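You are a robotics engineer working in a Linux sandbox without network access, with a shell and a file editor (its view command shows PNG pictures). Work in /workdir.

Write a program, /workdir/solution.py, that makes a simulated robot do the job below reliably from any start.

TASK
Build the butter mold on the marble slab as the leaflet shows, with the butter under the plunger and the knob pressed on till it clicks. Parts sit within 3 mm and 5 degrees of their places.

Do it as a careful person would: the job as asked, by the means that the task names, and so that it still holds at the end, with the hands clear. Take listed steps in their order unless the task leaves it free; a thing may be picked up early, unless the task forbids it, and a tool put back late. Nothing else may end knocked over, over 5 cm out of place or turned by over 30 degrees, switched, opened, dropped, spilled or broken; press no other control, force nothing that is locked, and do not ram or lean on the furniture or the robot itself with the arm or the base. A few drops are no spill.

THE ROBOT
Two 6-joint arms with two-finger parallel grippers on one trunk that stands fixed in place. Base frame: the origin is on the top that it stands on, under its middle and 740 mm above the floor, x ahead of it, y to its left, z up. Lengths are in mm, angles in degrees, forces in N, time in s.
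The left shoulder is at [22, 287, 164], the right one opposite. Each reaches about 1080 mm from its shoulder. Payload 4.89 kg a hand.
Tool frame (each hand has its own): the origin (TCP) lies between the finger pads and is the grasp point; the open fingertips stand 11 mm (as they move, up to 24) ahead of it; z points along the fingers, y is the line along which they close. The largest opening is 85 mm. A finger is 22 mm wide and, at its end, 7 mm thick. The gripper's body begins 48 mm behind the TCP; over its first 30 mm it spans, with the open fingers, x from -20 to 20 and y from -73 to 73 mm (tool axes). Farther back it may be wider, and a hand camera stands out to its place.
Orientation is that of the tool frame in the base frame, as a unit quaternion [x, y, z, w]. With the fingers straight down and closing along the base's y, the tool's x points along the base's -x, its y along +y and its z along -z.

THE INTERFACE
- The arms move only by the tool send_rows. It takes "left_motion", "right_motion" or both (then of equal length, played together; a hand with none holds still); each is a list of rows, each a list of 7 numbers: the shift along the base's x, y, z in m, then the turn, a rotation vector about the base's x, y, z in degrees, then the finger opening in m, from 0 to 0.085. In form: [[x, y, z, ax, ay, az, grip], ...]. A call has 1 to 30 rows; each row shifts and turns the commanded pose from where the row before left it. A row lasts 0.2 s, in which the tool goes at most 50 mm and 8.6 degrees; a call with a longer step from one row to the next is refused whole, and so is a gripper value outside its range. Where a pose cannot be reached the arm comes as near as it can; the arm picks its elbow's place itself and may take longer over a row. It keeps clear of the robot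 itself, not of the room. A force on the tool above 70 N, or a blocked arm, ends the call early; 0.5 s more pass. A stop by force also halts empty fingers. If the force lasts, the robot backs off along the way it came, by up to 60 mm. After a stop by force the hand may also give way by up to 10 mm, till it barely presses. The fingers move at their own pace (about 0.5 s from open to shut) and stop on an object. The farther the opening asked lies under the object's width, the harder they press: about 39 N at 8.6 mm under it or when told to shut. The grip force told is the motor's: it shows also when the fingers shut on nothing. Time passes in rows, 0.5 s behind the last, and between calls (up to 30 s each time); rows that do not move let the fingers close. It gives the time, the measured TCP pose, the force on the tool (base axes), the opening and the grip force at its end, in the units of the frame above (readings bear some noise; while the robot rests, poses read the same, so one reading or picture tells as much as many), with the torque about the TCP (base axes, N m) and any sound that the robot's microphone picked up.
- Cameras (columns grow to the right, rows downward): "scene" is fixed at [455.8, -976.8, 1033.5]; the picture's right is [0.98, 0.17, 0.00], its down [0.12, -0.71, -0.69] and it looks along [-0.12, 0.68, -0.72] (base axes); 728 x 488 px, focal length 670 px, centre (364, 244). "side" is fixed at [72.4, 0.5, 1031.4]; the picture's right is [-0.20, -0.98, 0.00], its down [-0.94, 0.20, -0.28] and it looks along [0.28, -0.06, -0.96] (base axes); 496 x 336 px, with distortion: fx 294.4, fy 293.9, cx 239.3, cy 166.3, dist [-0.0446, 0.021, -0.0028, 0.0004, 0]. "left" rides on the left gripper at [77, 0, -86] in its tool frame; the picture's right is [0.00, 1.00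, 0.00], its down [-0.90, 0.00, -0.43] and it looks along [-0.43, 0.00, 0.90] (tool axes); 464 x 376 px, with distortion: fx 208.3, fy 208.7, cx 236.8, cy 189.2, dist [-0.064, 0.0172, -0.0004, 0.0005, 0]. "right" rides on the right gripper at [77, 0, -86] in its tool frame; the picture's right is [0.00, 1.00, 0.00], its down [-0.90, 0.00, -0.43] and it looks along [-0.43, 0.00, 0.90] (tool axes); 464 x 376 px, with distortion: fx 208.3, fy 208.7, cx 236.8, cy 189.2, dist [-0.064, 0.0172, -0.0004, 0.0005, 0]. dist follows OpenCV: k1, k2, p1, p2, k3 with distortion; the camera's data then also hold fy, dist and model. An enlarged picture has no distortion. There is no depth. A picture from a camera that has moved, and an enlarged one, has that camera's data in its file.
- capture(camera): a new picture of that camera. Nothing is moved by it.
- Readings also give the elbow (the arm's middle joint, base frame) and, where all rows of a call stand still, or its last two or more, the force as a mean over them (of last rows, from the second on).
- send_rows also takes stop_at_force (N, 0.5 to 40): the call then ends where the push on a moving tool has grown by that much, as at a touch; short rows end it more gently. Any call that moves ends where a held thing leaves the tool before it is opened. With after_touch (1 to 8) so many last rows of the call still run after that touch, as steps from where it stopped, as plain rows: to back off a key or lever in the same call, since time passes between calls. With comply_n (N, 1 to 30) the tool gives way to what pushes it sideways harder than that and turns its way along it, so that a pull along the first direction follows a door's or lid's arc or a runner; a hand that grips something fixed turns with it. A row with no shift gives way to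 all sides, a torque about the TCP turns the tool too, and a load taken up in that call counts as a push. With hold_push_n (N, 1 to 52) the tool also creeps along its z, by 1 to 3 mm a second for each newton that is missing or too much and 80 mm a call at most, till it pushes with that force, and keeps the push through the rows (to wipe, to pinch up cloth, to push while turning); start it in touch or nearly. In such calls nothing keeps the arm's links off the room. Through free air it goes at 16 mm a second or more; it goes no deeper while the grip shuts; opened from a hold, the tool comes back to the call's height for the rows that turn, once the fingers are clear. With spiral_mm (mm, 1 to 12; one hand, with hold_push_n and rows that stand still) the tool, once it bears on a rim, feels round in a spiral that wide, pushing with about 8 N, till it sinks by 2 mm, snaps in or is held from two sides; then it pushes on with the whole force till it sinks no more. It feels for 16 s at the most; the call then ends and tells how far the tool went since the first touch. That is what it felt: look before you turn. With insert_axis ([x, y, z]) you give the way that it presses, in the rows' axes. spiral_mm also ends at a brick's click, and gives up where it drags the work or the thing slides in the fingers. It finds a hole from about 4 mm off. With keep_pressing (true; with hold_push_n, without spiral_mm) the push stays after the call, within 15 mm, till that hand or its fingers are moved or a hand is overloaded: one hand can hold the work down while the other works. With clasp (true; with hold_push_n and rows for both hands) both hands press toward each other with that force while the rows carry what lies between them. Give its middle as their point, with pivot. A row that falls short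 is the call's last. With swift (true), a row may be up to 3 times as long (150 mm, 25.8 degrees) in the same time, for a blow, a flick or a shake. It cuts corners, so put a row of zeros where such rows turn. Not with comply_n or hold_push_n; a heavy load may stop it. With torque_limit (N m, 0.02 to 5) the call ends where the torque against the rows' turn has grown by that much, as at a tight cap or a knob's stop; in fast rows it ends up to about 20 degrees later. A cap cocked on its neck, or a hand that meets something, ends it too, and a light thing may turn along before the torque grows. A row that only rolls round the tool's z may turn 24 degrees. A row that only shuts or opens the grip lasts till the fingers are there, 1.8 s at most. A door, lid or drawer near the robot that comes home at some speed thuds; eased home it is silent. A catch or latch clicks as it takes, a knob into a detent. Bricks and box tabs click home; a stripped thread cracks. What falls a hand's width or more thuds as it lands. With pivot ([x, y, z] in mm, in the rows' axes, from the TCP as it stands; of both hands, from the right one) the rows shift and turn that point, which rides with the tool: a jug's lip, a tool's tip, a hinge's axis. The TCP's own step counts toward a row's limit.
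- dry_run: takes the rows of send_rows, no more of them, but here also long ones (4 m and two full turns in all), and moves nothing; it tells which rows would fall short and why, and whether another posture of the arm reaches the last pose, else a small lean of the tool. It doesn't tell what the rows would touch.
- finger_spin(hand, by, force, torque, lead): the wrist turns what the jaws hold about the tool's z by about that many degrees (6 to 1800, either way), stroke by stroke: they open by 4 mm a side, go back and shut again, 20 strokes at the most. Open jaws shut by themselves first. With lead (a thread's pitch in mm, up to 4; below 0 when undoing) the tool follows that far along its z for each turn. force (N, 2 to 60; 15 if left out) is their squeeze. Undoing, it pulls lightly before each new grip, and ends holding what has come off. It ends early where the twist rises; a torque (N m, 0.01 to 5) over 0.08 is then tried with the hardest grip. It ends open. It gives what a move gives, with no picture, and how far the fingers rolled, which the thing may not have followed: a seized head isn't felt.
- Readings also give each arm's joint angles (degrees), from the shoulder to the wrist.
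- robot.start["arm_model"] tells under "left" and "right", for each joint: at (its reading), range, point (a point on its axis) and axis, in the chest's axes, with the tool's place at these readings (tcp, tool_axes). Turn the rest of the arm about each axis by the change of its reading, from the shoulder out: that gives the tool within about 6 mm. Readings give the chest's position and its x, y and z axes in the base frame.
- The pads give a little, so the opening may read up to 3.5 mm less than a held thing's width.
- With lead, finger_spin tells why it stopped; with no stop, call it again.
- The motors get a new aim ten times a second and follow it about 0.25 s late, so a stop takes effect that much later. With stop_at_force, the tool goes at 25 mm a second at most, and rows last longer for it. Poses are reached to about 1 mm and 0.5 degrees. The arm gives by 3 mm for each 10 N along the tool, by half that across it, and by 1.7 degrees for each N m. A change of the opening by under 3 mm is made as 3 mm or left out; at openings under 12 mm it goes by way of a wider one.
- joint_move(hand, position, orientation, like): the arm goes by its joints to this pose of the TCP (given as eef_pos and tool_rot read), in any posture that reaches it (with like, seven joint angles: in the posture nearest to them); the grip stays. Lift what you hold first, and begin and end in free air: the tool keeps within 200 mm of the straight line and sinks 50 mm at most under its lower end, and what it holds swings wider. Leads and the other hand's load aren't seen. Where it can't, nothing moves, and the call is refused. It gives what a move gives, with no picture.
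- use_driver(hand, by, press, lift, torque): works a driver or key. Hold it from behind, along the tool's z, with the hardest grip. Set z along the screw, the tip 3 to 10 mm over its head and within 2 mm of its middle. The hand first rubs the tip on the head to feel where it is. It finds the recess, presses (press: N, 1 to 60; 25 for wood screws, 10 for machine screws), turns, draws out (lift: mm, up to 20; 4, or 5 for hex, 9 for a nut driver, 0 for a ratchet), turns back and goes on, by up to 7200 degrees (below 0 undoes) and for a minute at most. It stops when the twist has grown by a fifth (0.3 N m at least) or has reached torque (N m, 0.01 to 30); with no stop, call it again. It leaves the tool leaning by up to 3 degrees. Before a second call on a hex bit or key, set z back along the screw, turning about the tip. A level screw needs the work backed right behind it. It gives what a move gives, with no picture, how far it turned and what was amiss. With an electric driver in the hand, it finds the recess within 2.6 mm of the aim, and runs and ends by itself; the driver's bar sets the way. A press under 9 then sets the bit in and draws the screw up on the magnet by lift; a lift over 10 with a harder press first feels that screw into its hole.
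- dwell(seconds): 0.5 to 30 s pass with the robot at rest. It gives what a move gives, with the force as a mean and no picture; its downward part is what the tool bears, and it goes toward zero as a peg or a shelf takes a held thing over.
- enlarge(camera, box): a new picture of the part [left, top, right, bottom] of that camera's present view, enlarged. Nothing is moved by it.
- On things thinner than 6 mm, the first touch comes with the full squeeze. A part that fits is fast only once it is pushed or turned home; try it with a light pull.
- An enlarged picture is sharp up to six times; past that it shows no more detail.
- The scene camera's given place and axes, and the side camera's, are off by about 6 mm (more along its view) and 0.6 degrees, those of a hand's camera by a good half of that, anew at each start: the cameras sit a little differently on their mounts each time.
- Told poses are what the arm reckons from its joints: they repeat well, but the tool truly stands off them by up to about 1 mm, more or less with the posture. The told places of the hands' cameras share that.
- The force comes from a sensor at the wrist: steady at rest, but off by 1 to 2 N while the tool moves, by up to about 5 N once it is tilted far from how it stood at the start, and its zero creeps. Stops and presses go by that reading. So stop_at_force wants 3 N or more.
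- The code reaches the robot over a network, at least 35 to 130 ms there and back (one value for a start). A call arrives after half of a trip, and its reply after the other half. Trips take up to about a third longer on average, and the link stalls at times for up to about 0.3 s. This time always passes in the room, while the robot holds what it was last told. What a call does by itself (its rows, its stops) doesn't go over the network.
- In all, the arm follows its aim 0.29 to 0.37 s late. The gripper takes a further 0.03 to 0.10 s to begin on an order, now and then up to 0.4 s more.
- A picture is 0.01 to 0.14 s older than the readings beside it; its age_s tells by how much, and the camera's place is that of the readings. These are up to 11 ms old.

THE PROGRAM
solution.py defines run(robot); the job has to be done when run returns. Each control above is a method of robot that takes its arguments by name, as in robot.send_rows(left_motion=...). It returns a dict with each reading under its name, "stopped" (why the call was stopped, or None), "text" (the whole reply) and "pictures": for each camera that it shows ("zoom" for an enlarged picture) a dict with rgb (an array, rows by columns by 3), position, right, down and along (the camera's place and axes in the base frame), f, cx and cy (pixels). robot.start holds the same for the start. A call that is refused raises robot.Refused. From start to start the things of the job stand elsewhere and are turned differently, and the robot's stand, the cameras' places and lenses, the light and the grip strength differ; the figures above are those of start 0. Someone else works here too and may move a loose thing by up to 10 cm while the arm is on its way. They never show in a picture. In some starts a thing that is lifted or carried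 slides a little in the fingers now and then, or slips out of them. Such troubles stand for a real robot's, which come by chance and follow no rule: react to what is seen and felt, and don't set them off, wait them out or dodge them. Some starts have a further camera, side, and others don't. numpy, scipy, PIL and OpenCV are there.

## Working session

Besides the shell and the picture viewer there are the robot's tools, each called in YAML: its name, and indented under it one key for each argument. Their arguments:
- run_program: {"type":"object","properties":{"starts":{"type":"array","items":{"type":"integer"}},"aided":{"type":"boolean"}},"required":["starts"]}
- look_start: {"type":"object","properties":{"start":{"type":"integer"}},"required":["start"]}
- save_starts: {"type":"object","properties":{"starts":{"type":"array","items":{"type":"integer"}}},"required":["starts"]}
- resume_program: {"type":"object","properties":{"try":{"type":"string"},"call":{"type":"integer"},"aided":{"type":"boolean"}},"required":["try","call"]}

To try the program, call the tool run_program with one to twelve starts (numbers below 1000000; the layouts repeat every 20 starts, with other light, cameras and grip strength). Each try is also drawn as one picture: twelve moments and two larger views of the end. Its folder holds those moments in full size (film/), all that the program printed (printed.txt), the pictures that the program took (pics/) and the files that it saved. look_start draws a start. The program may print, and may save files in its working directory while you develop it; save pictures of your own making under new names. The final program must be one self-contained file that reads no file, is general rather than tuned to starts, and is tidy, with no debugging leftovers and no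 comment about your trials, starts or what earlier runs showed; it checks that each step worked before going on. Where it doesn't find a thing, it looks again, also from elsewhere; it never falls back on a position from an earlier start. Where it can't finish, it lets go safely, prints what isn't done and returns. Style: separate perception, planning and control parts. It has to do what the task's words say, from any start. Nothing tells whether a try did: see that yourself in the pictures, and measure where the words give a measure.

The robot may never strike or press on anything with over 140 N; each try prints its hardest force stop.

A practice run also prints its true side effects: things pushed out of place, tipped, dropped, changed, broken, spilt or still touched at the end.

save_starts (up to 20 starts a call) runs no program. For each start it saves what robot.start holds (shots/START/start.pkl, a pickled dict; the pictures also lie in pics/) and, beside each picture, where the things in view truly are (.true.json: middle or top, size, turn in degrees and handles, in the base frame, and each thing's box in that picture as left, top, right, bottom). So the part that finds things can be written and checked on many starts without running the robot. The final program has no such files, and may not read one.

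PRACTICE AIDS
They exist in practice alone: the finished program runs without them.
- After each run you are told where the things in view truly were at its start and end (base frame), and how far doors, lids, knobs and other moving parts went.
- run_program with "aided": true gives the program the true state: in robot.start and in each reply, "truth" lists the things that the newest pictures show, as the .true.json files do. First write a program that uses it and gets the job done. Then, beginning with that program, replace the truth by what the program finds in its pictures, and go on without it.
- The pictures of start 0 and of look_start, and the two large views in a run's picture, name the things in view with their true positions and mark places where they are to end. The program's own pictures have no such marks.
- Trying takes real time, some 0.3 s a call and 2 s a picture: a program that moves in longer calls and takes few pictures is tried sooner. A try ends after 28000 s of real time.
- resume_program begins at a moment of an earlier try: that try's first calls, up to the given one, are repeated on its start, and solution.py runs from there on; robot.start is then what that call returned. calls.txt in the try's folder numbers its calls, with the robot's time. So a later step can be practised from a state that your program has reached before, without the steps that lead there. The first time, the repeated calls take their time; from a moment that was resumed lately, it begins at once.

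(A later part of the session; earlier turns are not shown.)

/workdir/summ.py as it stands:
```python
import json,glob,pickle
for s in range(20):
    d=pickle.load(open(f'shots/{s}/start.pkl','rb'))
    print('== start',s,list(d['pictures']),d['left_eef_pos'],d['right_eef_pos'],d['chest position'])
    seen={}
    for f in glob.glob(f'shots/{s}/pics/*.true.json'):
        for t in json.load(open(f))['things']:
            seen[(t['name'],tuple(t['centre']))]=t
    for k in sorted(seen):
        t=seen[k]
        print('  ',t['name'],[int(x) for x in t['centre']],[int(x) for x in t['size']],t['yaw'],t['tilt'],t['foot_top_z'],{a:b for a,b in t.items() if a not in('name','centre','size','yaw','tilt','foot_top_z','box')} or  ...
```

View /tmp/scene0.png

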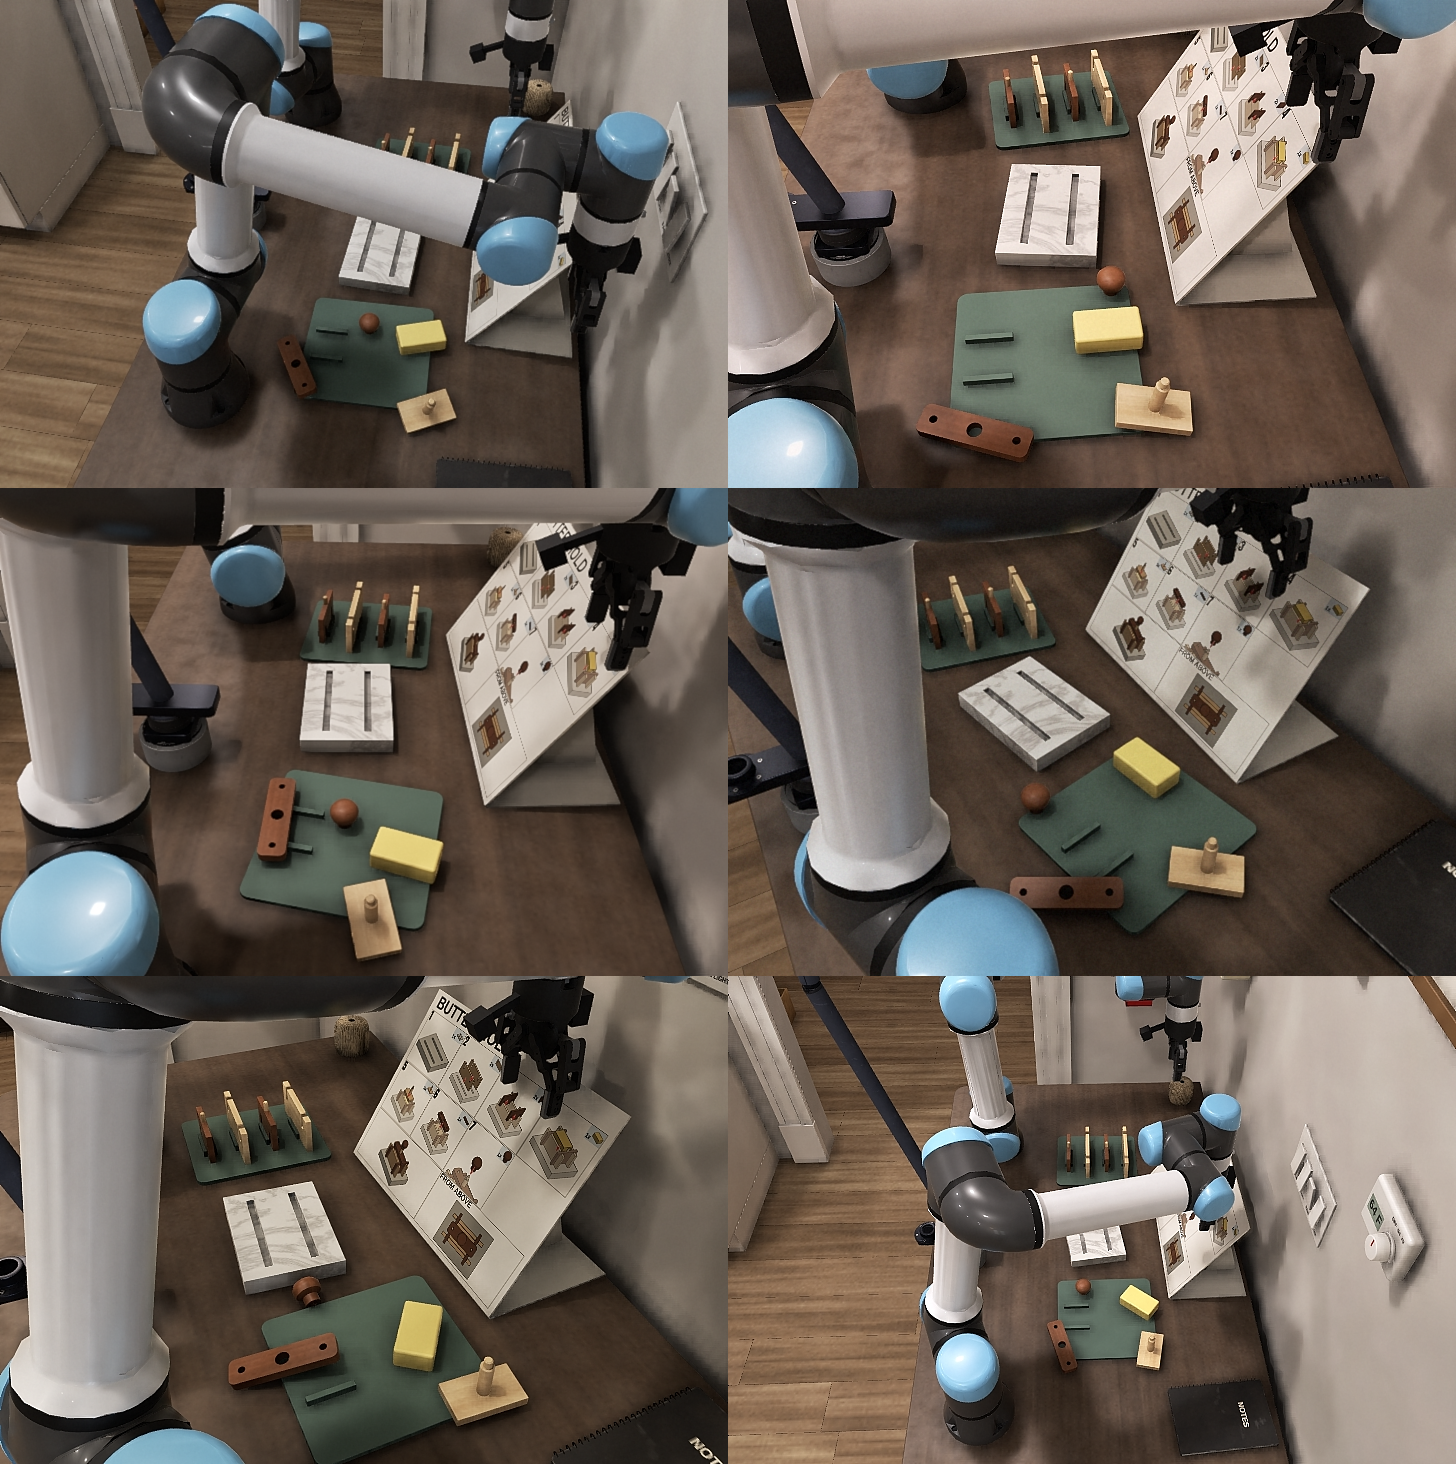

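```bash
cd /workdir; python3 summ.py | tail -n +171 | grep -v -e twine -e notebook -e "mold board"; python3 summ.py | grep -e "==" 
```

```text
   mold yoke [171, -230, 6] [132, 36, 12] -48.0 0 [0.0, 12.0] 
   plunger knob [339, -118, 18] [38, 38, 36] -71.0 0 [0.0, 36.0] 
== start 12 ['scene', 'right', 'left', 'side'] [471.8, 304.3, 333.0] [540.9, -148.8, 350.4] [0.1, 0.0, 164.2]
   butter mold leaflet [546, 85, 133] [420, 193, 265] -89.0 0 [0.0, 265.0] 
   butter plunger [386, -273, 42] [88, 52, 67] 152.0 0 [8.0, 75.0] 
   cold butter block [370, -120, 23] [84, 48, 30] -86.0 0 [8.0, 38.0] 
   green parts board [304, -179, 9] [220, 230, 18] -86.0 0 [0.0, 18.0] 
   green rack board [308, 305, 10] [200, 230, 20] -91.0 0 [0.0, 20.0] 
   marble slab [264, 77, 14] [190, 140, 28] -85.0 0 [0.0, 28.0] 
   mold yoke [202, -262, 14] [132, 36, 12] -159.0 0 [8.0, 20.0] 
   plunger knob [247, -99, 26] [38, 38, 36] 55.0 0 [8.0, 44.0] 
== start 13 ['scene', 'right', 'left', 'side'] [499.5, 254.7, 282.4] [542.8, -141.4, 353.9] [-0.1, 0.0, 163.9]
   butter mold leaflet [540, 35, 133] [420, 193, 265] -93.0 0 [0.0, 265.0] 
   butter plunger [297, -320, 40] [88, 52, 67] -76.0 8 [0.0, 80.0] 
   cold butter block [401, -247, 23] [84, 48, 30] 157.0 0 [8.0, 38.0] 
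   green parts board [296, -195, 9] [220, 230, 18] -90.0 0 [0.0, 18.0] 
   green rack board [278, 341, 10] [200, 230, 20] -85.0 0 [0.0, 20.0] 
   marble slab [257, 45, 14] [190, 140, 28] -77.0 0 [0.0, 28.0] 
   mold yoke [136, -188, 11] [132, 36, 12] 146.0 4 [0.0, 21.0] 
   plunger knob [304, -189, 26] [38, 38, 36] 29.0 0 [8.0, 44.0] 
== start 14 ['scene', 'right', 'left', 'side'] [559.3, 405.3, 284.8] [474.8, -7.2, 271.4] [0.0, 0.2, 163.9]
   butter mold leaflet [541, 21, 133] [420, 193, 265] -92.0 0 [0.0, 265.0] 
   butter plunger [371, -259, 42] [88, 52, 67] -127.0 0 [8.0, 75.0] 
   cold butter block [358, -147, 23] [84, 48, 30] -86.0 0 [8.0, 38.0] 
   green parts board [292, -206, 9] [220, 230, 18] -86.0 0 [0.0, 18.0] 
   green rack board [290, 342, 10] [200, 230, 20] -96.0 0 [0.0, 20.0] 
   marble slab [265, 81, 14] [190, 140, 28] -92.0 0 [0.0, 28.0] 
   mold yoke [152, -200, 11] [132, 36, 12] -110.0 7 [0.0, 22.0] 
   plunger knob [248, -81, 18] [38, 38, 36] -30.0 0 [0.0, 36.0] 
== start 15 ['scene', 'right', 'left', 'side'] [536.7, 164.3, 248.2] [443.3, -344.3, 301.3] [-0.1, -0.1, 164.2]
   butter mold leaflet [535, -27, 133] [420, 193, 265] -88.0 0 [0.0, 265.0] 
   butter plunger [325, -372, 42] [88, 52, 67] 179.0 0 [8.0, 75.0] 
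   cold butter block [366, -211, 23] [84, 48, 30] 116.0 0 [8.0, 38.0] 
   green parts board [296, -295, 9] [220, 230, 18] -90.0 0 [0.0, 18.0] 
   green rack board [292, 216, 10] [200, 230, 20] -87.0 0 [0.0, 20.0] 
   marble slab [266, -35, 14] [190, 140, 28] -101.0 0 [0.0, 28.0] 
   mold yoke [189, -295, 22] [132, 36, 12] 107.0 25 [0.0, 43.0] 
   plunger knob [405, -329, 26] [38, 38, 36] 12.0 0 [8.0, 44.0] 
== start 16 ['scene', 'right', 'left', 'side'] [544.5, 410.8, 318.9] [545.0, -128.8, 324.0] [-0.0, 0.1, 163.9]
   butter mold leaflet [541, 64, 133] [420, 193, 265] -89.0 0 [0.0, 265.0] 
   butter plunger [367, -314, 42] [88, 52, 67] -77.0 0 [8.0, 75.0] 
   cold butter block [380, -129, 23] [84, 48, 30] 86.0 0 [8.0, 38.0] 
   green parts board [287, -220, 9] [220, 230, 18] -83.0 0 [0.0, 18.0] 
   green rack board [289, 348, 10] [200, 230, 20] -78.0 0 [0.0, 20.0] 
   marble slab [259, 39, 14] [190, 140, 28] -97.0 0 [0.0, 28.0] 
   mold yoke [171, -243, 19] [132, 36, 12] 168.0 16 [0.0, 37.0] 
   plunger knob [270, -169, 26] [38, 38, 36] -136.0 0 [8.0, 44.0] 
== start 17 ['scene', 'right', 'left', 'side'] [455.5, 327.1, 315.4] [558.8, -47.9, 281.0] [0.2, -0.2, 164.0]
   butter mold leaflet [556, 108, 133] [420, 193, 265] -89.0 0 [0.0, 265.0] 
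   butter plunger [336, -283, 42] [88, 52, 67] 157.0 0 [8.0, 75.0] 
   cold butter block [379, -183, 23] [84, 48, 30] -12.0 0 [8.0, 38.0] 
   green parts board [306, -215, 9] [220, 230, 18] -84.0 0 [0.0, 18.0] 
   green rack board [302, 319, 10] [200, 230, 20] -97.0 0 [0.0, 20.0] 
   marble slab [264, 74, 14] [190, 140, 28] -103.0 0 [0.0, 28.0] 
   mold yoke [192, -278, 12] [132, 36, 12] -82.0 19 [0.0, 25.0] 
   plunger knob [248, -51, 18] [38, 38, 36] 138.0 180 [0.0, 36.0] 
== start 18 ['scene', 'right', 'left', 'side'] [452.8, 462.8, 262.7] [474.4, -16.2, 270.8] [0.1, -0.0, 164.0]
   butter mold leaflet [602, 78, 133] [420, 193, 265] -89.0 0 [0.0, 265.0] 
   butter plunger [443, -248, 42] [88, 52, 67] 118.0 0 [8.0, 75.0] 
   cold butter block [386, -93, 23] [84, 48, 30] 35.0 0 [8.0, 38.0] 
   green parts board [341, -156, 9] [220, 230, 18] -94.0 0 [0.0, 18.0] 
   green rack board [359, 380, 10] [200, 230, 20] -97.0 0 [0.0, 20.0] 
   marble slab [339, 102, 14] [190, 140, 28] -89.0 0 [0.0, 28.0] 
   mold yoke [254, -261, 14] [132, 36, 12] -64.0 7 [0.0, 28.0] 
   plunger knob [260, -53, 26] [38, 38, 36] -51.0 0 [8.0, 44.0] 
== start 19 ['scene', 'right', 'left', 'side'] [449.5, 335.8, 262.7] [559.4, -42.4, 270.4] [-0.1, 0.0, 164.1]
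   butter mold leaflet [543, 30, 133] [420, 193, 265] -91.0 0 [0.0, 265.0] 
   butter plunger [384, -287, 42] [88, 52, 67] 24.0 0 [8.0, 75.0] 
   cold butter block [382, -133, 23] [84, 48, 30] 85.0 0 [8.0, 38.0] 
   green parts board [292, -217, 9] [220, 230, 18] -98.0 0 [0.0, 18.0] 
   green rack board [297, 341, 10] [200, 230, 20] -82.0 0 [0.0, 20.0] 
   marble slab [265, 77, 14] [190, 140, 28] -101.0 0 [0.0, 28.0] 
   mold yoke [165, -240, 12] [132, 36, 12] -109.0 12 [0.0, 25.0] 
   plunger knob [182, -76, 18] [38, 38, 36] 87.0 0 [0.0, 36.0] 
== start 0 ['scene', 'right', 'left', 'side'] [543.2, 139.8, 268.9] [639.3, -353.3, 286.5] [0.1, -0.1, 163.9]
== start 1 ['scene', 'right', 'left', 'side'] [456.7, 325.1, 329.6] [543.5, -137.5, 310.7] [0.0, -0.0, 164.0]
== start 2 ['scene', 'right', 'left', 'side'] [443.8, 343.8, 307.8] [553.1, -93.3, 283.7] [0.0, 0.0, 163.8]
== start 3 ['scene', 'right', 'left', 'side'] [554.4, 251.4, 288.5] [543.8, -140.6, 267.6] [-0.1, -0.1, 164.1]
== start 4 ['scene', 'right', 'left', 'side'] [474.5, 299.5, 253.6] [557.9, -61.1, 249.0] [-0.0, -0.1, 163.9]
== start 5 ['scene', 'right', 'left', 'side'] [542.9, 343.0, 330.3] [551.4, -102.1, 280.6] [-0.0, 0.1, 164.0]
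== start 6 ['scene', 'right', 'left', 'side'] [588.3, 394.3, 355.0] [591.0, -170.0, 307.0] [-0.1, -0.1, 163.9]
== start 7 ['scene', 'right', 'left', 'side'] [508.2, 239.1, 319.1] [565.8, -182.1, 255.5] [-0.2, -0.1, 163.8]
== start 8 ['scene', 'right', 'left', 'side'] [504.5, 405.6, 341.4] [554.7, -86.7, 302.5] [0.1, 0.1, 164.0]
== start 9 ['scene', 'right', 'left', 'side'] [525.5, 548.1, 336.1] [474.5, -12.0, 352.4] [0.1, 0.1, 164.0]
== start 10 ['scene', 'right', 'left', 'side'] [528.4, 188.5, 278.2] [519.1, -212.8, 278.2] [-0.1, -0.2, 164.0]
== start 11 ['scene', 'right', 'left', 'side'] [592.9, 265.9, 305.6] [594.6, -144.7, 300.0] [0.1, 0.1, 164.0]
== start 12 ['scene', 'right', 'left', 'side'] [471.8, 304.3, 333.0] [540.9, -148.8, 350.4] [0.1, 0.0, 164.2]
== start 13 ['scene', 'right', 'left', 'side'] [499.5, 254.7, 282.4] [542.8, -141.4, 353.9] [-0.1, 0.0, 163.9]
== start 14 ['scene', 'right', 'left', 'side'] [559.3, 405.3, 284.8] [474.8, -7.2, 271.4] [0.0, 0.2, 163.9]
== start 15 ['scene', 'right', 'left', 'side'] [536.7, 164.3, 248.2] [443.3, -344.3, 301.3] [-0.1, -0.1, 164.2]
== start 16 ['scene', 'right', 'left', 'side'] [544.5, 410.8, 318.9] [545.0, -128.8, 324.0] [-0.0, 0.1, 163.9]
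== start 17 ['scene', 'right', 'left', 'side'] [455.5, 327.1, 315.4] [558.8, -47.9, 281.0] [0.2, -0.2, 164.0]
== start 18 ['scene', 'right', 'left', 'side'] [452.8, 462.8, 262.7] [474.4, -16.2, 270.8] [0.1, -0.0, 164.0]
== start 19 ['scene', 'right', 'left', 'side'] [449.5, 335.8, 262.7] [559.4, -42.4, 270.4] [-0.1, 0.0, 164.1]
```

View /tmp/scene6.png

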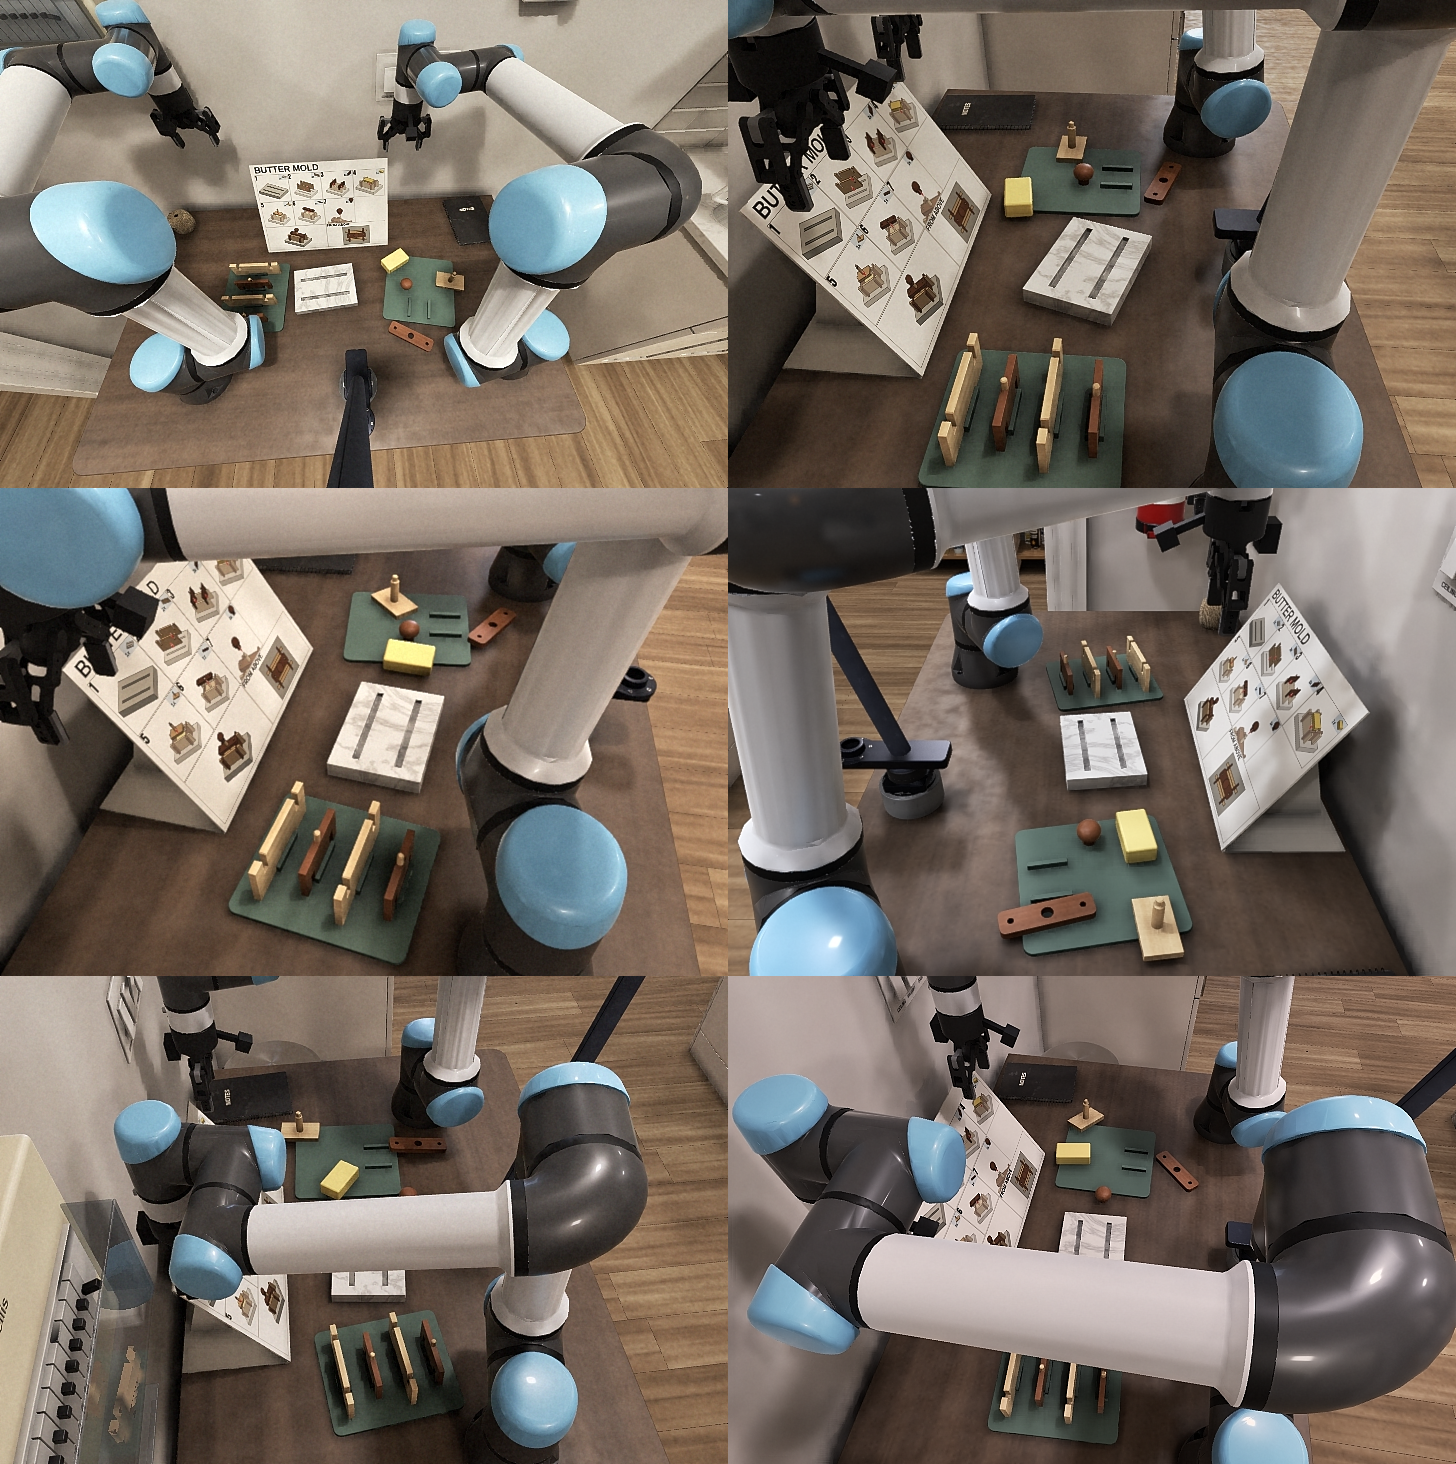

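View /tmp/scene12.png

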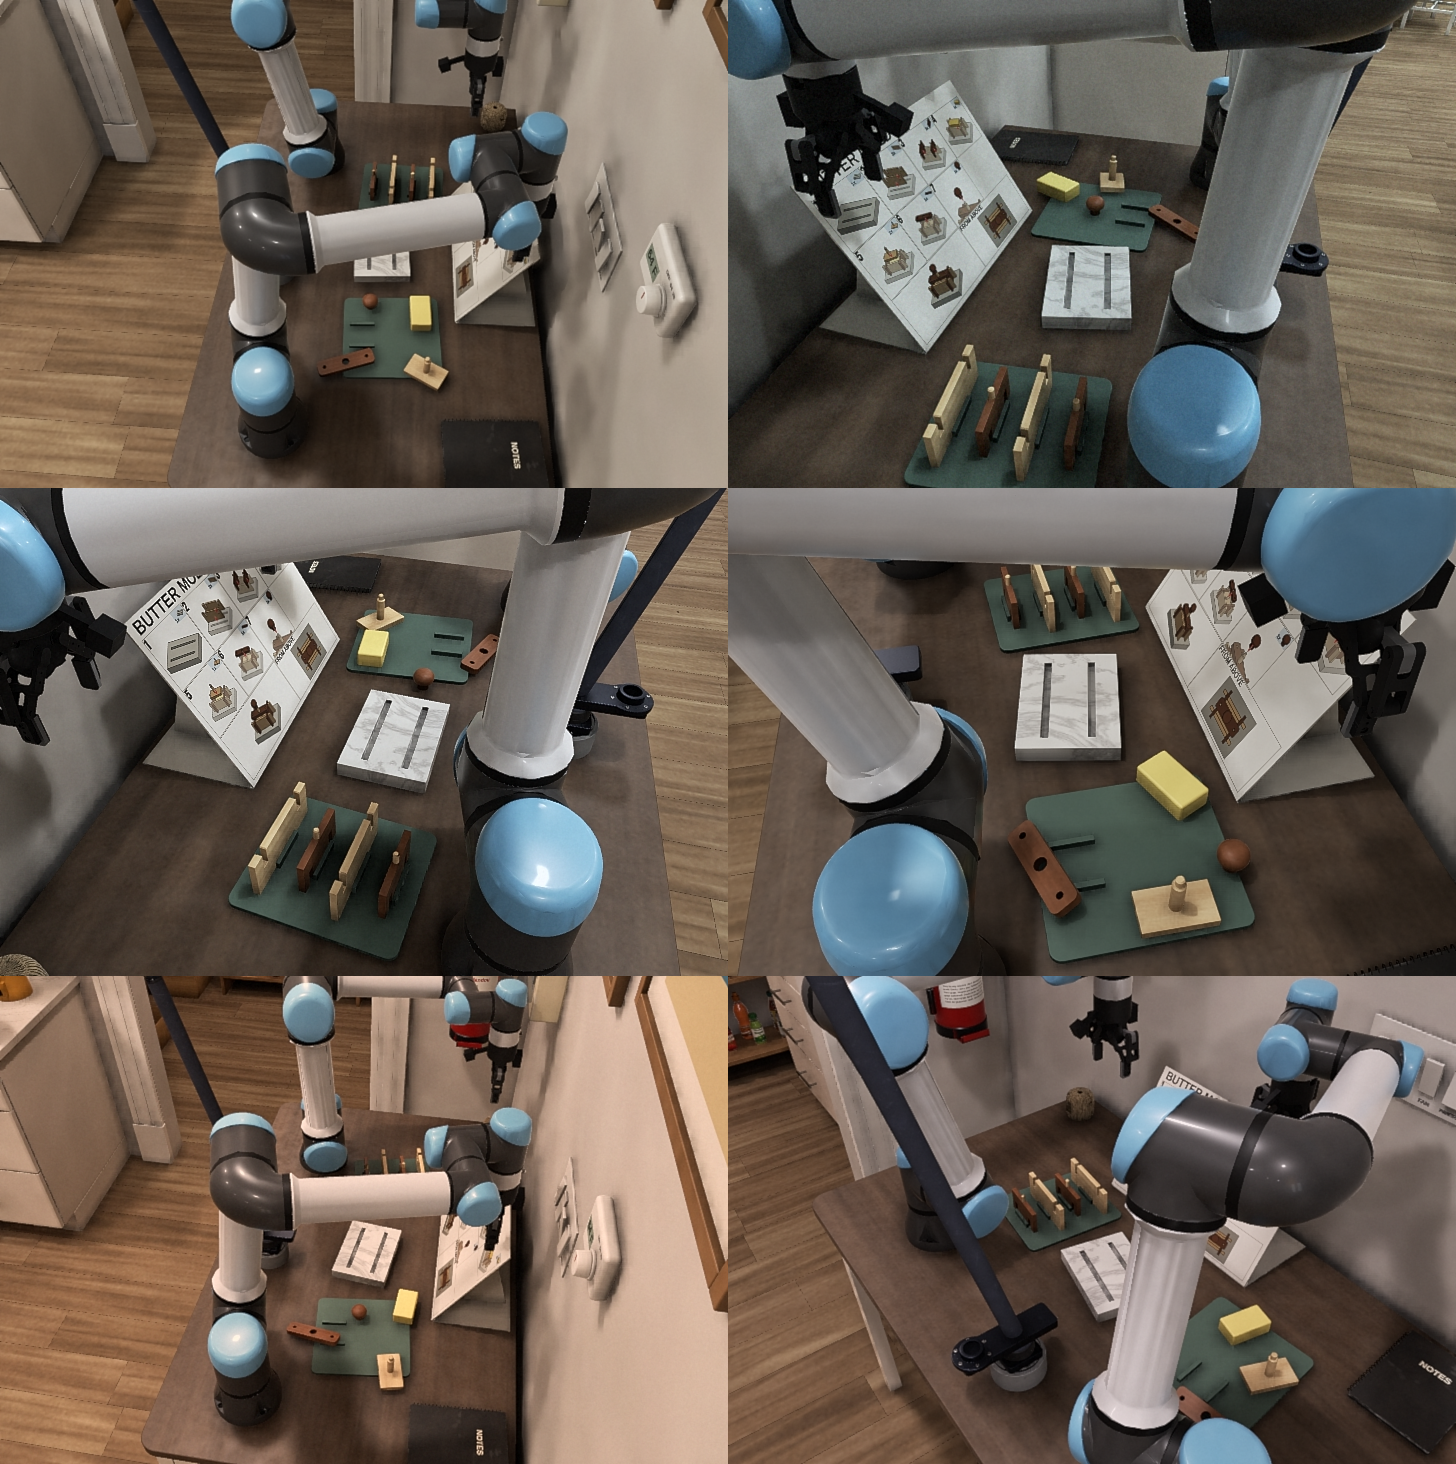

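```bash
cd /workdir; cat > solution.py <<'E'
import numpy as np, pickle
from scipy.spatial.transform import Rotation as Ro
from PIL import Image
def down(yaw, pitch=0):
    R0=np.diag([-1.,1,-1])
    return (Ro.from_euler('z',yaw,degrees=True)*Ro.from_euler('y',pitch,degrees=True)).as_matrix()@R0
class A:
    def __init__(s,robot): s.r=robot; s.last=robot.start
    def pose(s,h): return np.array(s.last[h+'_eef_pos']),Ro.from_quat(s.last[h+'_tool_rot']).as_matrix()
    def move(s,h,p,R,g=85,**k):
        p0,R0=s.pose(h); d=np.array(p,float)-p0; rv=Ro.from_matrix(R@R0.T).as_rotvec(degrees=True)
        n=int(max(1,np.ceil(np.linalg.norm(d)/45),np.ceil(np.linalg.norm(rv)/8)))
        rows=[[*(d/n/1000),*(rv/n),g/1000]]*n
        s.last=s.r.send_rows(**{h+'_motion':[list(map(float,r)) for r in rows]},**k)
        print(h,'asked',np.round(p,1),'got',s.last[h+'_eef_pos'],s.last['stopped'],s.last['clock'],list(s.last['pictures']))
        return s.last
def run(robot):
    a=A(robot)
    T={t['name']:t for t in robot.start['truth']} if isinstance(robot.start['truth'],list) else {t['name']:t for t in robot.start['truth']['things']}
    print(robot.start['truth'])
    lf=T['butter mold leaflet']['centre']
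    a.move('left',[400,400,320],down(0))
    a.move('right',[400,-250,320],down(0))
    r=a.move('right',[lf[0]-150,lf[1],250],down(0,-25))
    print(r['text'])
    def snap(name,cam,box=None):
        r=robot.capture(camera=cam) if box is None else robot.enlarge(camera=cam,box=box)
        k=cam if box is None else 'zoom'
        P=r['pictures'][k]; Image.fromarray(P['rgb']).save(name+'.png'); print(name,P['rgb'].shape,{a:b for a,b in P.items() if a!='rgb'},r.get('clock'))
    snap('lf','right')
    for i,x in enumerate([60,170,280]):
        for j,y in enumerate([40,140]):
            snap(f'lf{i}{j}','right',[x,y,x+130,y+110])
E
```

```text
(no output)
```

run_program:
  starts: [0]
  aided: true

```text
start 0: the program ran to its end; ended at 8 s after 10 calls; force stops 0; side effects: none; picture: runs/002_start0/film.png
truly, at the start (base frame, mm): marble slab middle [317.0, -57.0, 14.0], turned -92.0 degrees; long mold board middle [437.0, 214.0, 38.0], turned -93.0 degrees; short mold board middle [383.0, 217.0, 42.0], turned -93.0 degrees; long mold board middle [329.0, 220.0, 38.0], turned -93.0 degrees; short mold board middle [275.0, 223.0, 42.0], turned -93.0 degrees; cold butter block middle [420.0, -265.0, 23.0], turned 19.0 degrees; butter plunger middle [449.0, -412.0, 39.0], turned 28.0 degrees; mold yoke middle [208.0, -354.0, 13.0], turned 122.0 degrees; plunger knob middle [322.0, -252.0, 26.0], turned -88.0 degrees; butter mold leaflet middle [597.0, -40.0, 133.0], turned -90.0 degrees; green rack board middle [356.0, 219.0, 10.0], turned -93.0 degrees; notebook middle [581.0, -550.0, 7.0], turned -86.0 degrees; green parts board middle [326.0, -297.0, 9.0], turned -88.0 degrees; ball of twine middle [626.0, 510.0, 35.0], turned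 -160.0 degrees
truly, at the end (base frame, mm): marble slab middle [317.0, -57.0, 14.0], turned -92.0 degrees; long mold board middle [437.0, 214.0, 38.0], turned -93.0 degrees; short mold board middle [383.0, 217.0, 42.0], turned -93.0 degrees; long mold board middle [329.0, 220.0, 38.0], turned -93.0 degrees; short mold board middle [275.0, 223.0, 42.0], turned -93.0 degrees; cold butter block middle [420.0, -265.0, 23.0], turned 19.0 degrees; butter plunger middle [449.0, -412.0, 39.0], turned 28.0 degrees; mold yoke middle [208.0, -354.0, 13.0], turned 122.0 degrees; plunger knob middle [322.0, -252.0, 26.0], turned -88.0 degrees; butter mold leaflet middle [597.0, -40.0, 133.0], turned -90.0 degrees; green rack board middle [356.0, 219.0, 10.0], turned -93.0 degrees; green parts board middle [326.0, -297.0, 9.0], turned -88.0 degrees; ball of twine middle [626.0, 510.0, 35.0], turned -160.0 degrees
_finger_gap: 85.1
left_gripper_force: 0.0
left_joint angles: [-19.8, -24.9, 0.0, 113.1, 88.2, 90.0, -19.8]
left_elbow: [-106.0, 353.0, 549.0]
right_eef_pos: [447.0, -39.6, 250.4]
right_tool_rot: [-0.001, 0.977, -0.002, 0.213]
right_contact_force: [-0.9, -0.2, -0.9]
right_torque: [0.04, -0.2, -0.01]
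right_finger_gap: 85.1
right_gripper_force: 0.0
right_joint angles: [36.7, 0.3, 0.0, 112.6, 133.0, 104.5, 34.0]
right_elbow: [57.9, -413.0, 589.1]
right joints allow a turn about the tool's z of: [140.0, -200.0]
chest position: [0.1, -0.1, 163.9]
chest axes: [[1.0, 0.0001, 0.0], [-0.0001, 1.0, 0.0], [0.0, 0.0, 1.0]]
lf (376, 464, 3) {'position': array([342. , -39.6, 296.2]), 'right': array([-0.0023,  1.    , -0.0023]), 'down': array([0.6413, 0.0032, 0.7673]), 'along': array([ 7.673e-01,  3.000e-04, -6.413e-01]), 'f': 208.3, 'cx': 236.8, 'cy': 189.2, 'fy': 208.7, 'dist': array([-0.064 ,  0.0172, -0.0004,  0.0005,  0.    ]), 'model': 'radial', 'age_s': 0.045} None
lf00 (380, 464, 3) {'position': array([341.9, -39.9, 296.1]), 'right': array([-3.e-03,  1.e+00, -8.e-04]), 'down': array([0.6406, 0.0025, 0.7679]), 'along': array([ 0.7679,  0.0018, -0.6406]), 'f': 669.9, 'cx': 608.8, 'cy': 506.7, 'age_s': 0.052} None
lf01 (380, 464, 3) {'position': array([342. , -40.1, 296.1]), 'right': array([-3.3e-03,  1.0e+00, -7.0e-04]), 'down': array([0.6404, 0.0026, 0.768 ]), 'along': array([ 0.768 ,  0.0021, -0.6404]), 'f': 689.5, 'cx': 615.9, 'cy': 169.6, 'age_s': 0.048} None
lf10 (380, 464, 3) {'position': array([342. , -40.2, 296.2]), 'right': array([-3.2e-03,  1.0e+00, -5.0e-04]), 'down': array([0.6403, 0.0025, 0.7681]), 'along': array([ 0.7681,  0.0022, -0.6403]), 'f': 688.9, 'cx': 238.5, 'cy': 509.7, 'age_s': 0.035} None
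lf11 (380, 464, 3) {'position': array([342. , -40.2, 296.2]), 'right': array([-3.2e-03,  1.0e+00, -5.0e-04]), 'down': array([0.6403, 0.0024, 0.7681]), 'along': array([ 0.7681,  0.0021, -0.6403]), 'f': 713.0, 'cx': 238.4, 'cy': 169.6, 'age_s': 0.022} None
lf20 (380, 464, 3) {'position': array([342. , -40.2, 296.2]), 'right': array([-3.1e-03,  1.0e+00, -6.0e-04]), 'down': array([0.6403, 0.0024, 0.7681]), 'along': array([ 0.7681,  0.0021, -0.6403]), 'f': 671.4, 'cx': -132.7, 'cy': 506.7, 'age_s': 0.042} None
lf21 (380, 464, 3) {'position': array([342. , -40.1, 296.2]), 'right': array([-3.2e-03,  1.0e+00, -6.0e-04]), 'down': array([0.6403, 0.0025, 0.7681]), 'along': array([ 0.7681,  0.0021, -0.6403]), 'f': 692.1, 'cx': -139.9, 'cy': 169.6, 'age_s': 0.052} None
```

```bash
cd /workdir; ls -R runs/002_start0; cat runs/002_start0/calls.txt; head -c 2500 runs/002_start0/printed.txt | tail -c 1200; cat > mont.py <<'E'
import sys
from PIL import Image
out=sys.argv[1]; cols=int(sys.argv[2]); fs=sys.argv[3:]
ims=[Image.open(f).convert('RGB') for f in fs]
w=max(i.width for i in ims);h=max(i.height for i in ims)
M=Image.new('RGB',(w*cols,h*((len(ims)+cols-1)//cols)))
for k,i in enumerate(ims): M.paste(i,(k%cols*w,k//cols*h))
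M.save(out)
E
cd runs/002_start0; python3 ../../mont.py /tmp/m.png 3 lf01.png lf11.png lf21.png lf00.png lf10.png lf20.png lf.png
```

```text
runs/002_start0:
calls.txt
film
film.png
lf.png
lf00.png
lf01.png
lf10.png
lf11.png
lf20.png
lf21.png
pics
printed.txt
solution.py

runs/002_start0/film:
00_0s.png
01_0s.png
02_0s.png
03_6s.png
04_6s.png
05_6s.png
06_6s.png
07_6s.png
08_6s.png
09_8s.png
10_8s.png
11_8s.png

runs/002_start0/pics:
000_left.json
000_left.png
000_right.json
000_right.png
000_scene.json
000_scene.png
000_side.json
000_side.png
005_right.json
005_right.png
006_zoom.json
006_zoom.png
007_zoom.json
007_zoom.png
008_zoom.json
008_zoom.png
009_zoom.json
009_zoom.png
010_zoom.json
010_zoom.png
011_zoom.json
011_zoom.png
1 2.1 s send_rows
2 4.1 s send_rows
3 6.0 s send_rows
4 6.1 s capture
5 6.4 s enlarge
6 6.6 s enlarge
7 6.8 s enlarge
8 7.0 s enlarge
9 7.3 s enlarge
10 7.5 s enlarge
, 'centre': [597.0, -40.0, 133.0], 'size': [420.0, 193.0, 265.0], 'yaw': -90.0, 'tilt': 0, 'foot_top_z': [0.0, 265.0]}, {'name': 'green rack board', 'centre': [356.0, 219.0, 10.0], 'size': [200.0, 230.0, 20.0], 'yaw': -93.0, 'tilt': 0, 'foot_top_z': [0.0, 20.0]}, {'name': 'notebook', 'centre': [581.0, -550.0, 7.0], 'size': [155.0, 210.0, 13.0], 'yaw': -86.0, 'tilt': 0, 'foot_top_z': [0.0, 13.0]}, {'name': 'green parts board', 'centre': [326.0, -297.0, 9.0], 'size': [220.0, 230.0, 18.0], 'yaw': -88.0, 'tilt': 0, 'foot_top_z': [0.0, 18.0]}, {'name': 'ball of twine', 'centre': [626.0, 510.0, 35.0], 'size': [73.0, 73.0, 70.0], 'yaw': -160.0, 'tilt': 0, 'foot_top_z': [0.0, 70.0]}]
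left asked [400 400 320] got [399.3, 399.8, 320.0] None 2.1 []
right asked [ 400 -250  320] got [399.5, -249.8, 319.9] None 4.1 []
right asked [447. -40. 250.] got [447.0, -39.6, 250.4] None 6.0 []
clock: 6.0
left_eef_pos: [399.8, 399.7, 320.0]
left_tool_rot: [0.001, 1.0, 0.0, 0.0]
left_contact_force: [0.3, 0.3, 0.5]
left_torque: [-0.03, 0.04, 0.0]
left_finger_gap: 85.1
left_gripper_force: 0.0
left_joint angles: [-19.8, -24.9, 0.0, 113.1, 88.2, 90.0, -19.8]
left_elbow: [-106.0, 353.0, 549.0]
right_eef_pos: [44
```

View /tmp/m.png

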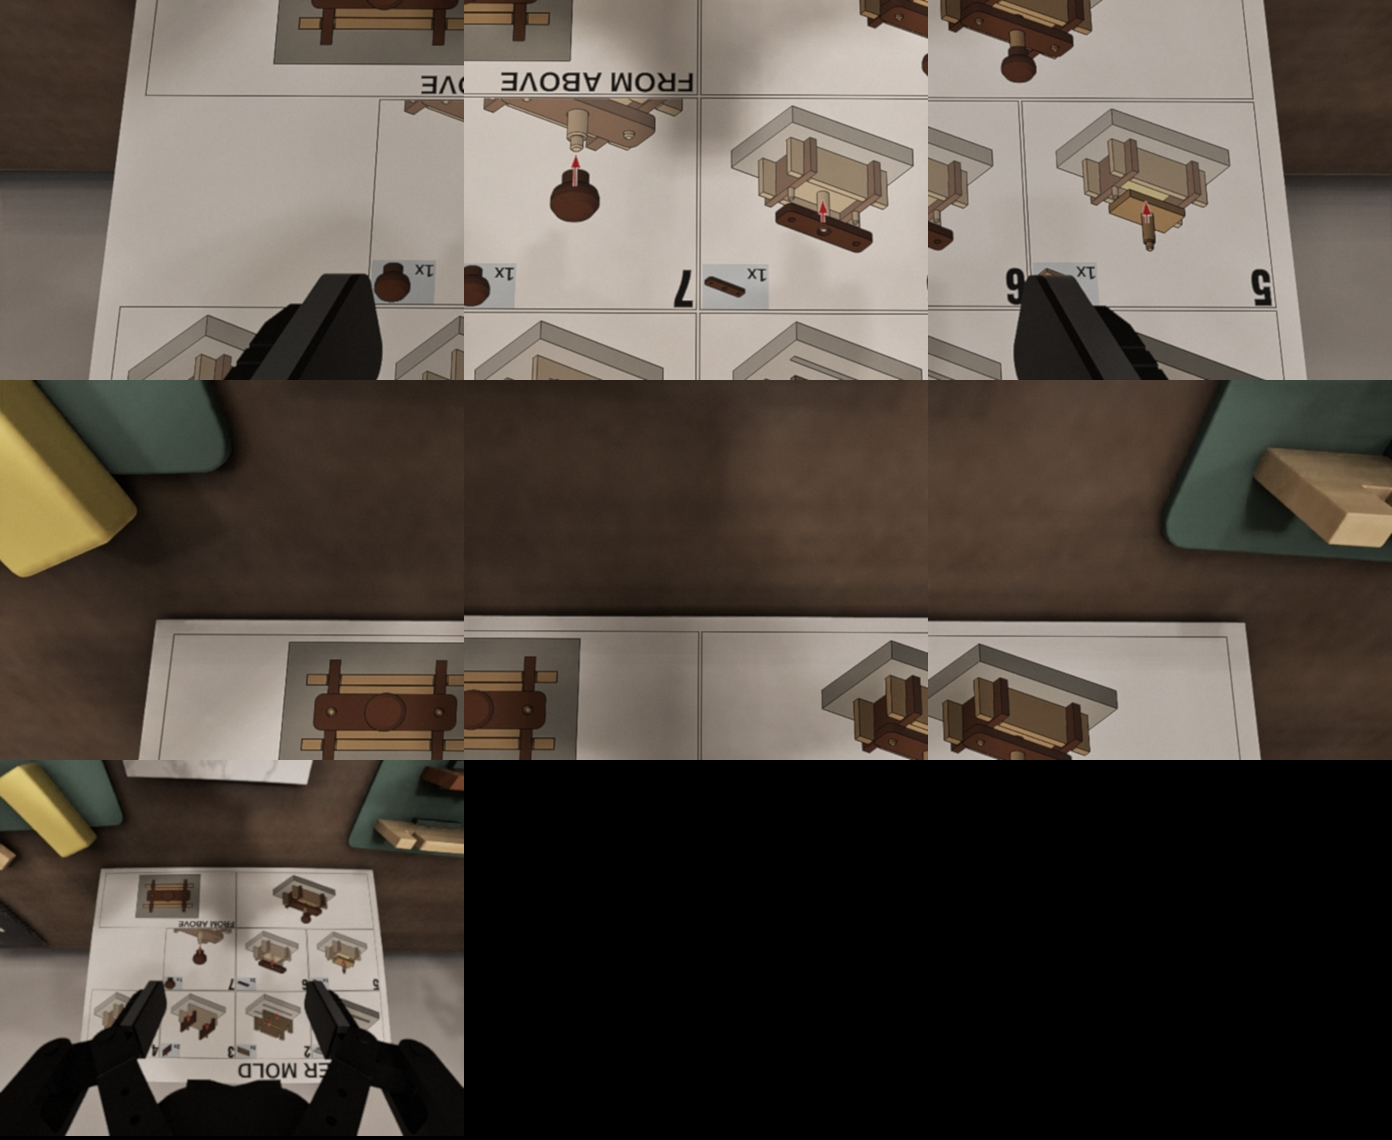

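```bash
cd /workdir; cat > solution.py <<'E'
import numpy as np, pickle
from scipy.spatial.transform import Rotation as Ro
from PIL import Image
def down(yaw, pitch=0):
    R0=np.diag([-1.,1,-1])
    return (Ro.from_euler('z',yaw,degrees=True)*Ro.from_euler('y',pitch,degrees=True)).as_matrix()@R0
class A:
    def __init__(s,robot): s.r=robot; s.last=robot.start
    def pose(s,h): return np.array(s.last[h+'_eef_pos']),Ro.from_quat(s.last[h+'_tool_rot']).as_matrix()
    def move(s,h,p,R,g=85,**k):
        p0,R0=s.pose(h); d=np.array(p,float)-p0; rv=Ro.from_matrix(R@R0.T).as_rotvec(degrees=True)
        n=int(max(1,np.ceil(np.linalg.norm(d)/45),np.ceil(np.linalg.norm(rv)/8)))
        rows=[[*(d/n/1000),*(rv/n),g/1000]]*n+[[0]*6+[g/1000]]*2
        s.last=s.r.send_rows(**{h+'_motion':[list(map(float,r)) for r in rows]},**k)
        print(h,'asked',np.round(p,1),'got',s.last[h+'_eef_pos'],s.last['stopped'],s.last['clock'],s.last[h+'_joint angles'])
        return s.last
def run(robot):
    a=A(robot); D={}
    T={t['name']:t for t in robot.start['truth']}
    lf=T['butter mold leaflet']['centre']
    def snap(name,cam,box=None):
        r=robot.capture(camera=cam) if box is None else robot.enlarge(camera=cam,box=[int(b) for b in box])
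        k=cam if box is None else 'zoom'
        P=r['pictures'][k]; Image.fromarray(P['rgb']).save(name+'.png'); D[name]=P; print(name,list(r)); return P
    def proj(P,X):
        d=np.array(X)-P['position']; z=d@P['along']; return np.array([P['cx']+P['f']*(d@P['right'])/z,P['cy']+P['f']*(d@P['down'])/z]),z
    def at(name,cam,X,rad):
        P=snap(name+'_w',cam); u,z=proj(P,X); w=rad*P['f']/z
        snap(name,cam,[max(0,u[0]-w),max(0,u[1]-w*.8),min(464,u[0]+w),min(376,u[1]+w*.8)])
    a.move('left',[400,400,320],down(0))
    a.move('right',[400,-250,320],down(0))
    r=a.move('right',[lf[0]-130,lf[1],340],down(0,-35))
    for i in range(4): at(f'lf{i}','right',[lf[0]+45,lf[1]+150-100*i,200],55)
    at('lf4','right',[lf[0]-65,lf[1]+100,45],65)
    at('lf5','right',[lf[0]-65,lf[1]-100,45],65)
    s=T['marble slab']['centre']
    a.move('right',[s[0]+40,s[1],150],down(0))
    at('slab','right',[s[0],s[1],28],105)
    for n,k,rad in (('mold yoke','yoke',75),('butter plunger','plunger',65),('plunger knob','knob',35),('cold butter block','butter',60)):
        s=T[n]['centre']
        a.move('right',[s[0]+(77 if k=='yoke' else -20),s[1],130],down(0))
        at(k,'right',s,rad)
    a.move('right',[400,-300,320],down(0))
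    s=T['green rack board']['centre']
    a.move('left',[s[0]+60,s[1],200],down(0))
    at('rack','left',[s[0],s[1],40],130)
    a.move('left',[s[0]-100,s[1],130],down(0,-20))
    at('rack2','left',[s[0]-70,s[1],40],85)
    pickle.dump(D,open('D.pkl','wb'))
E
```

```text
(no output)
```

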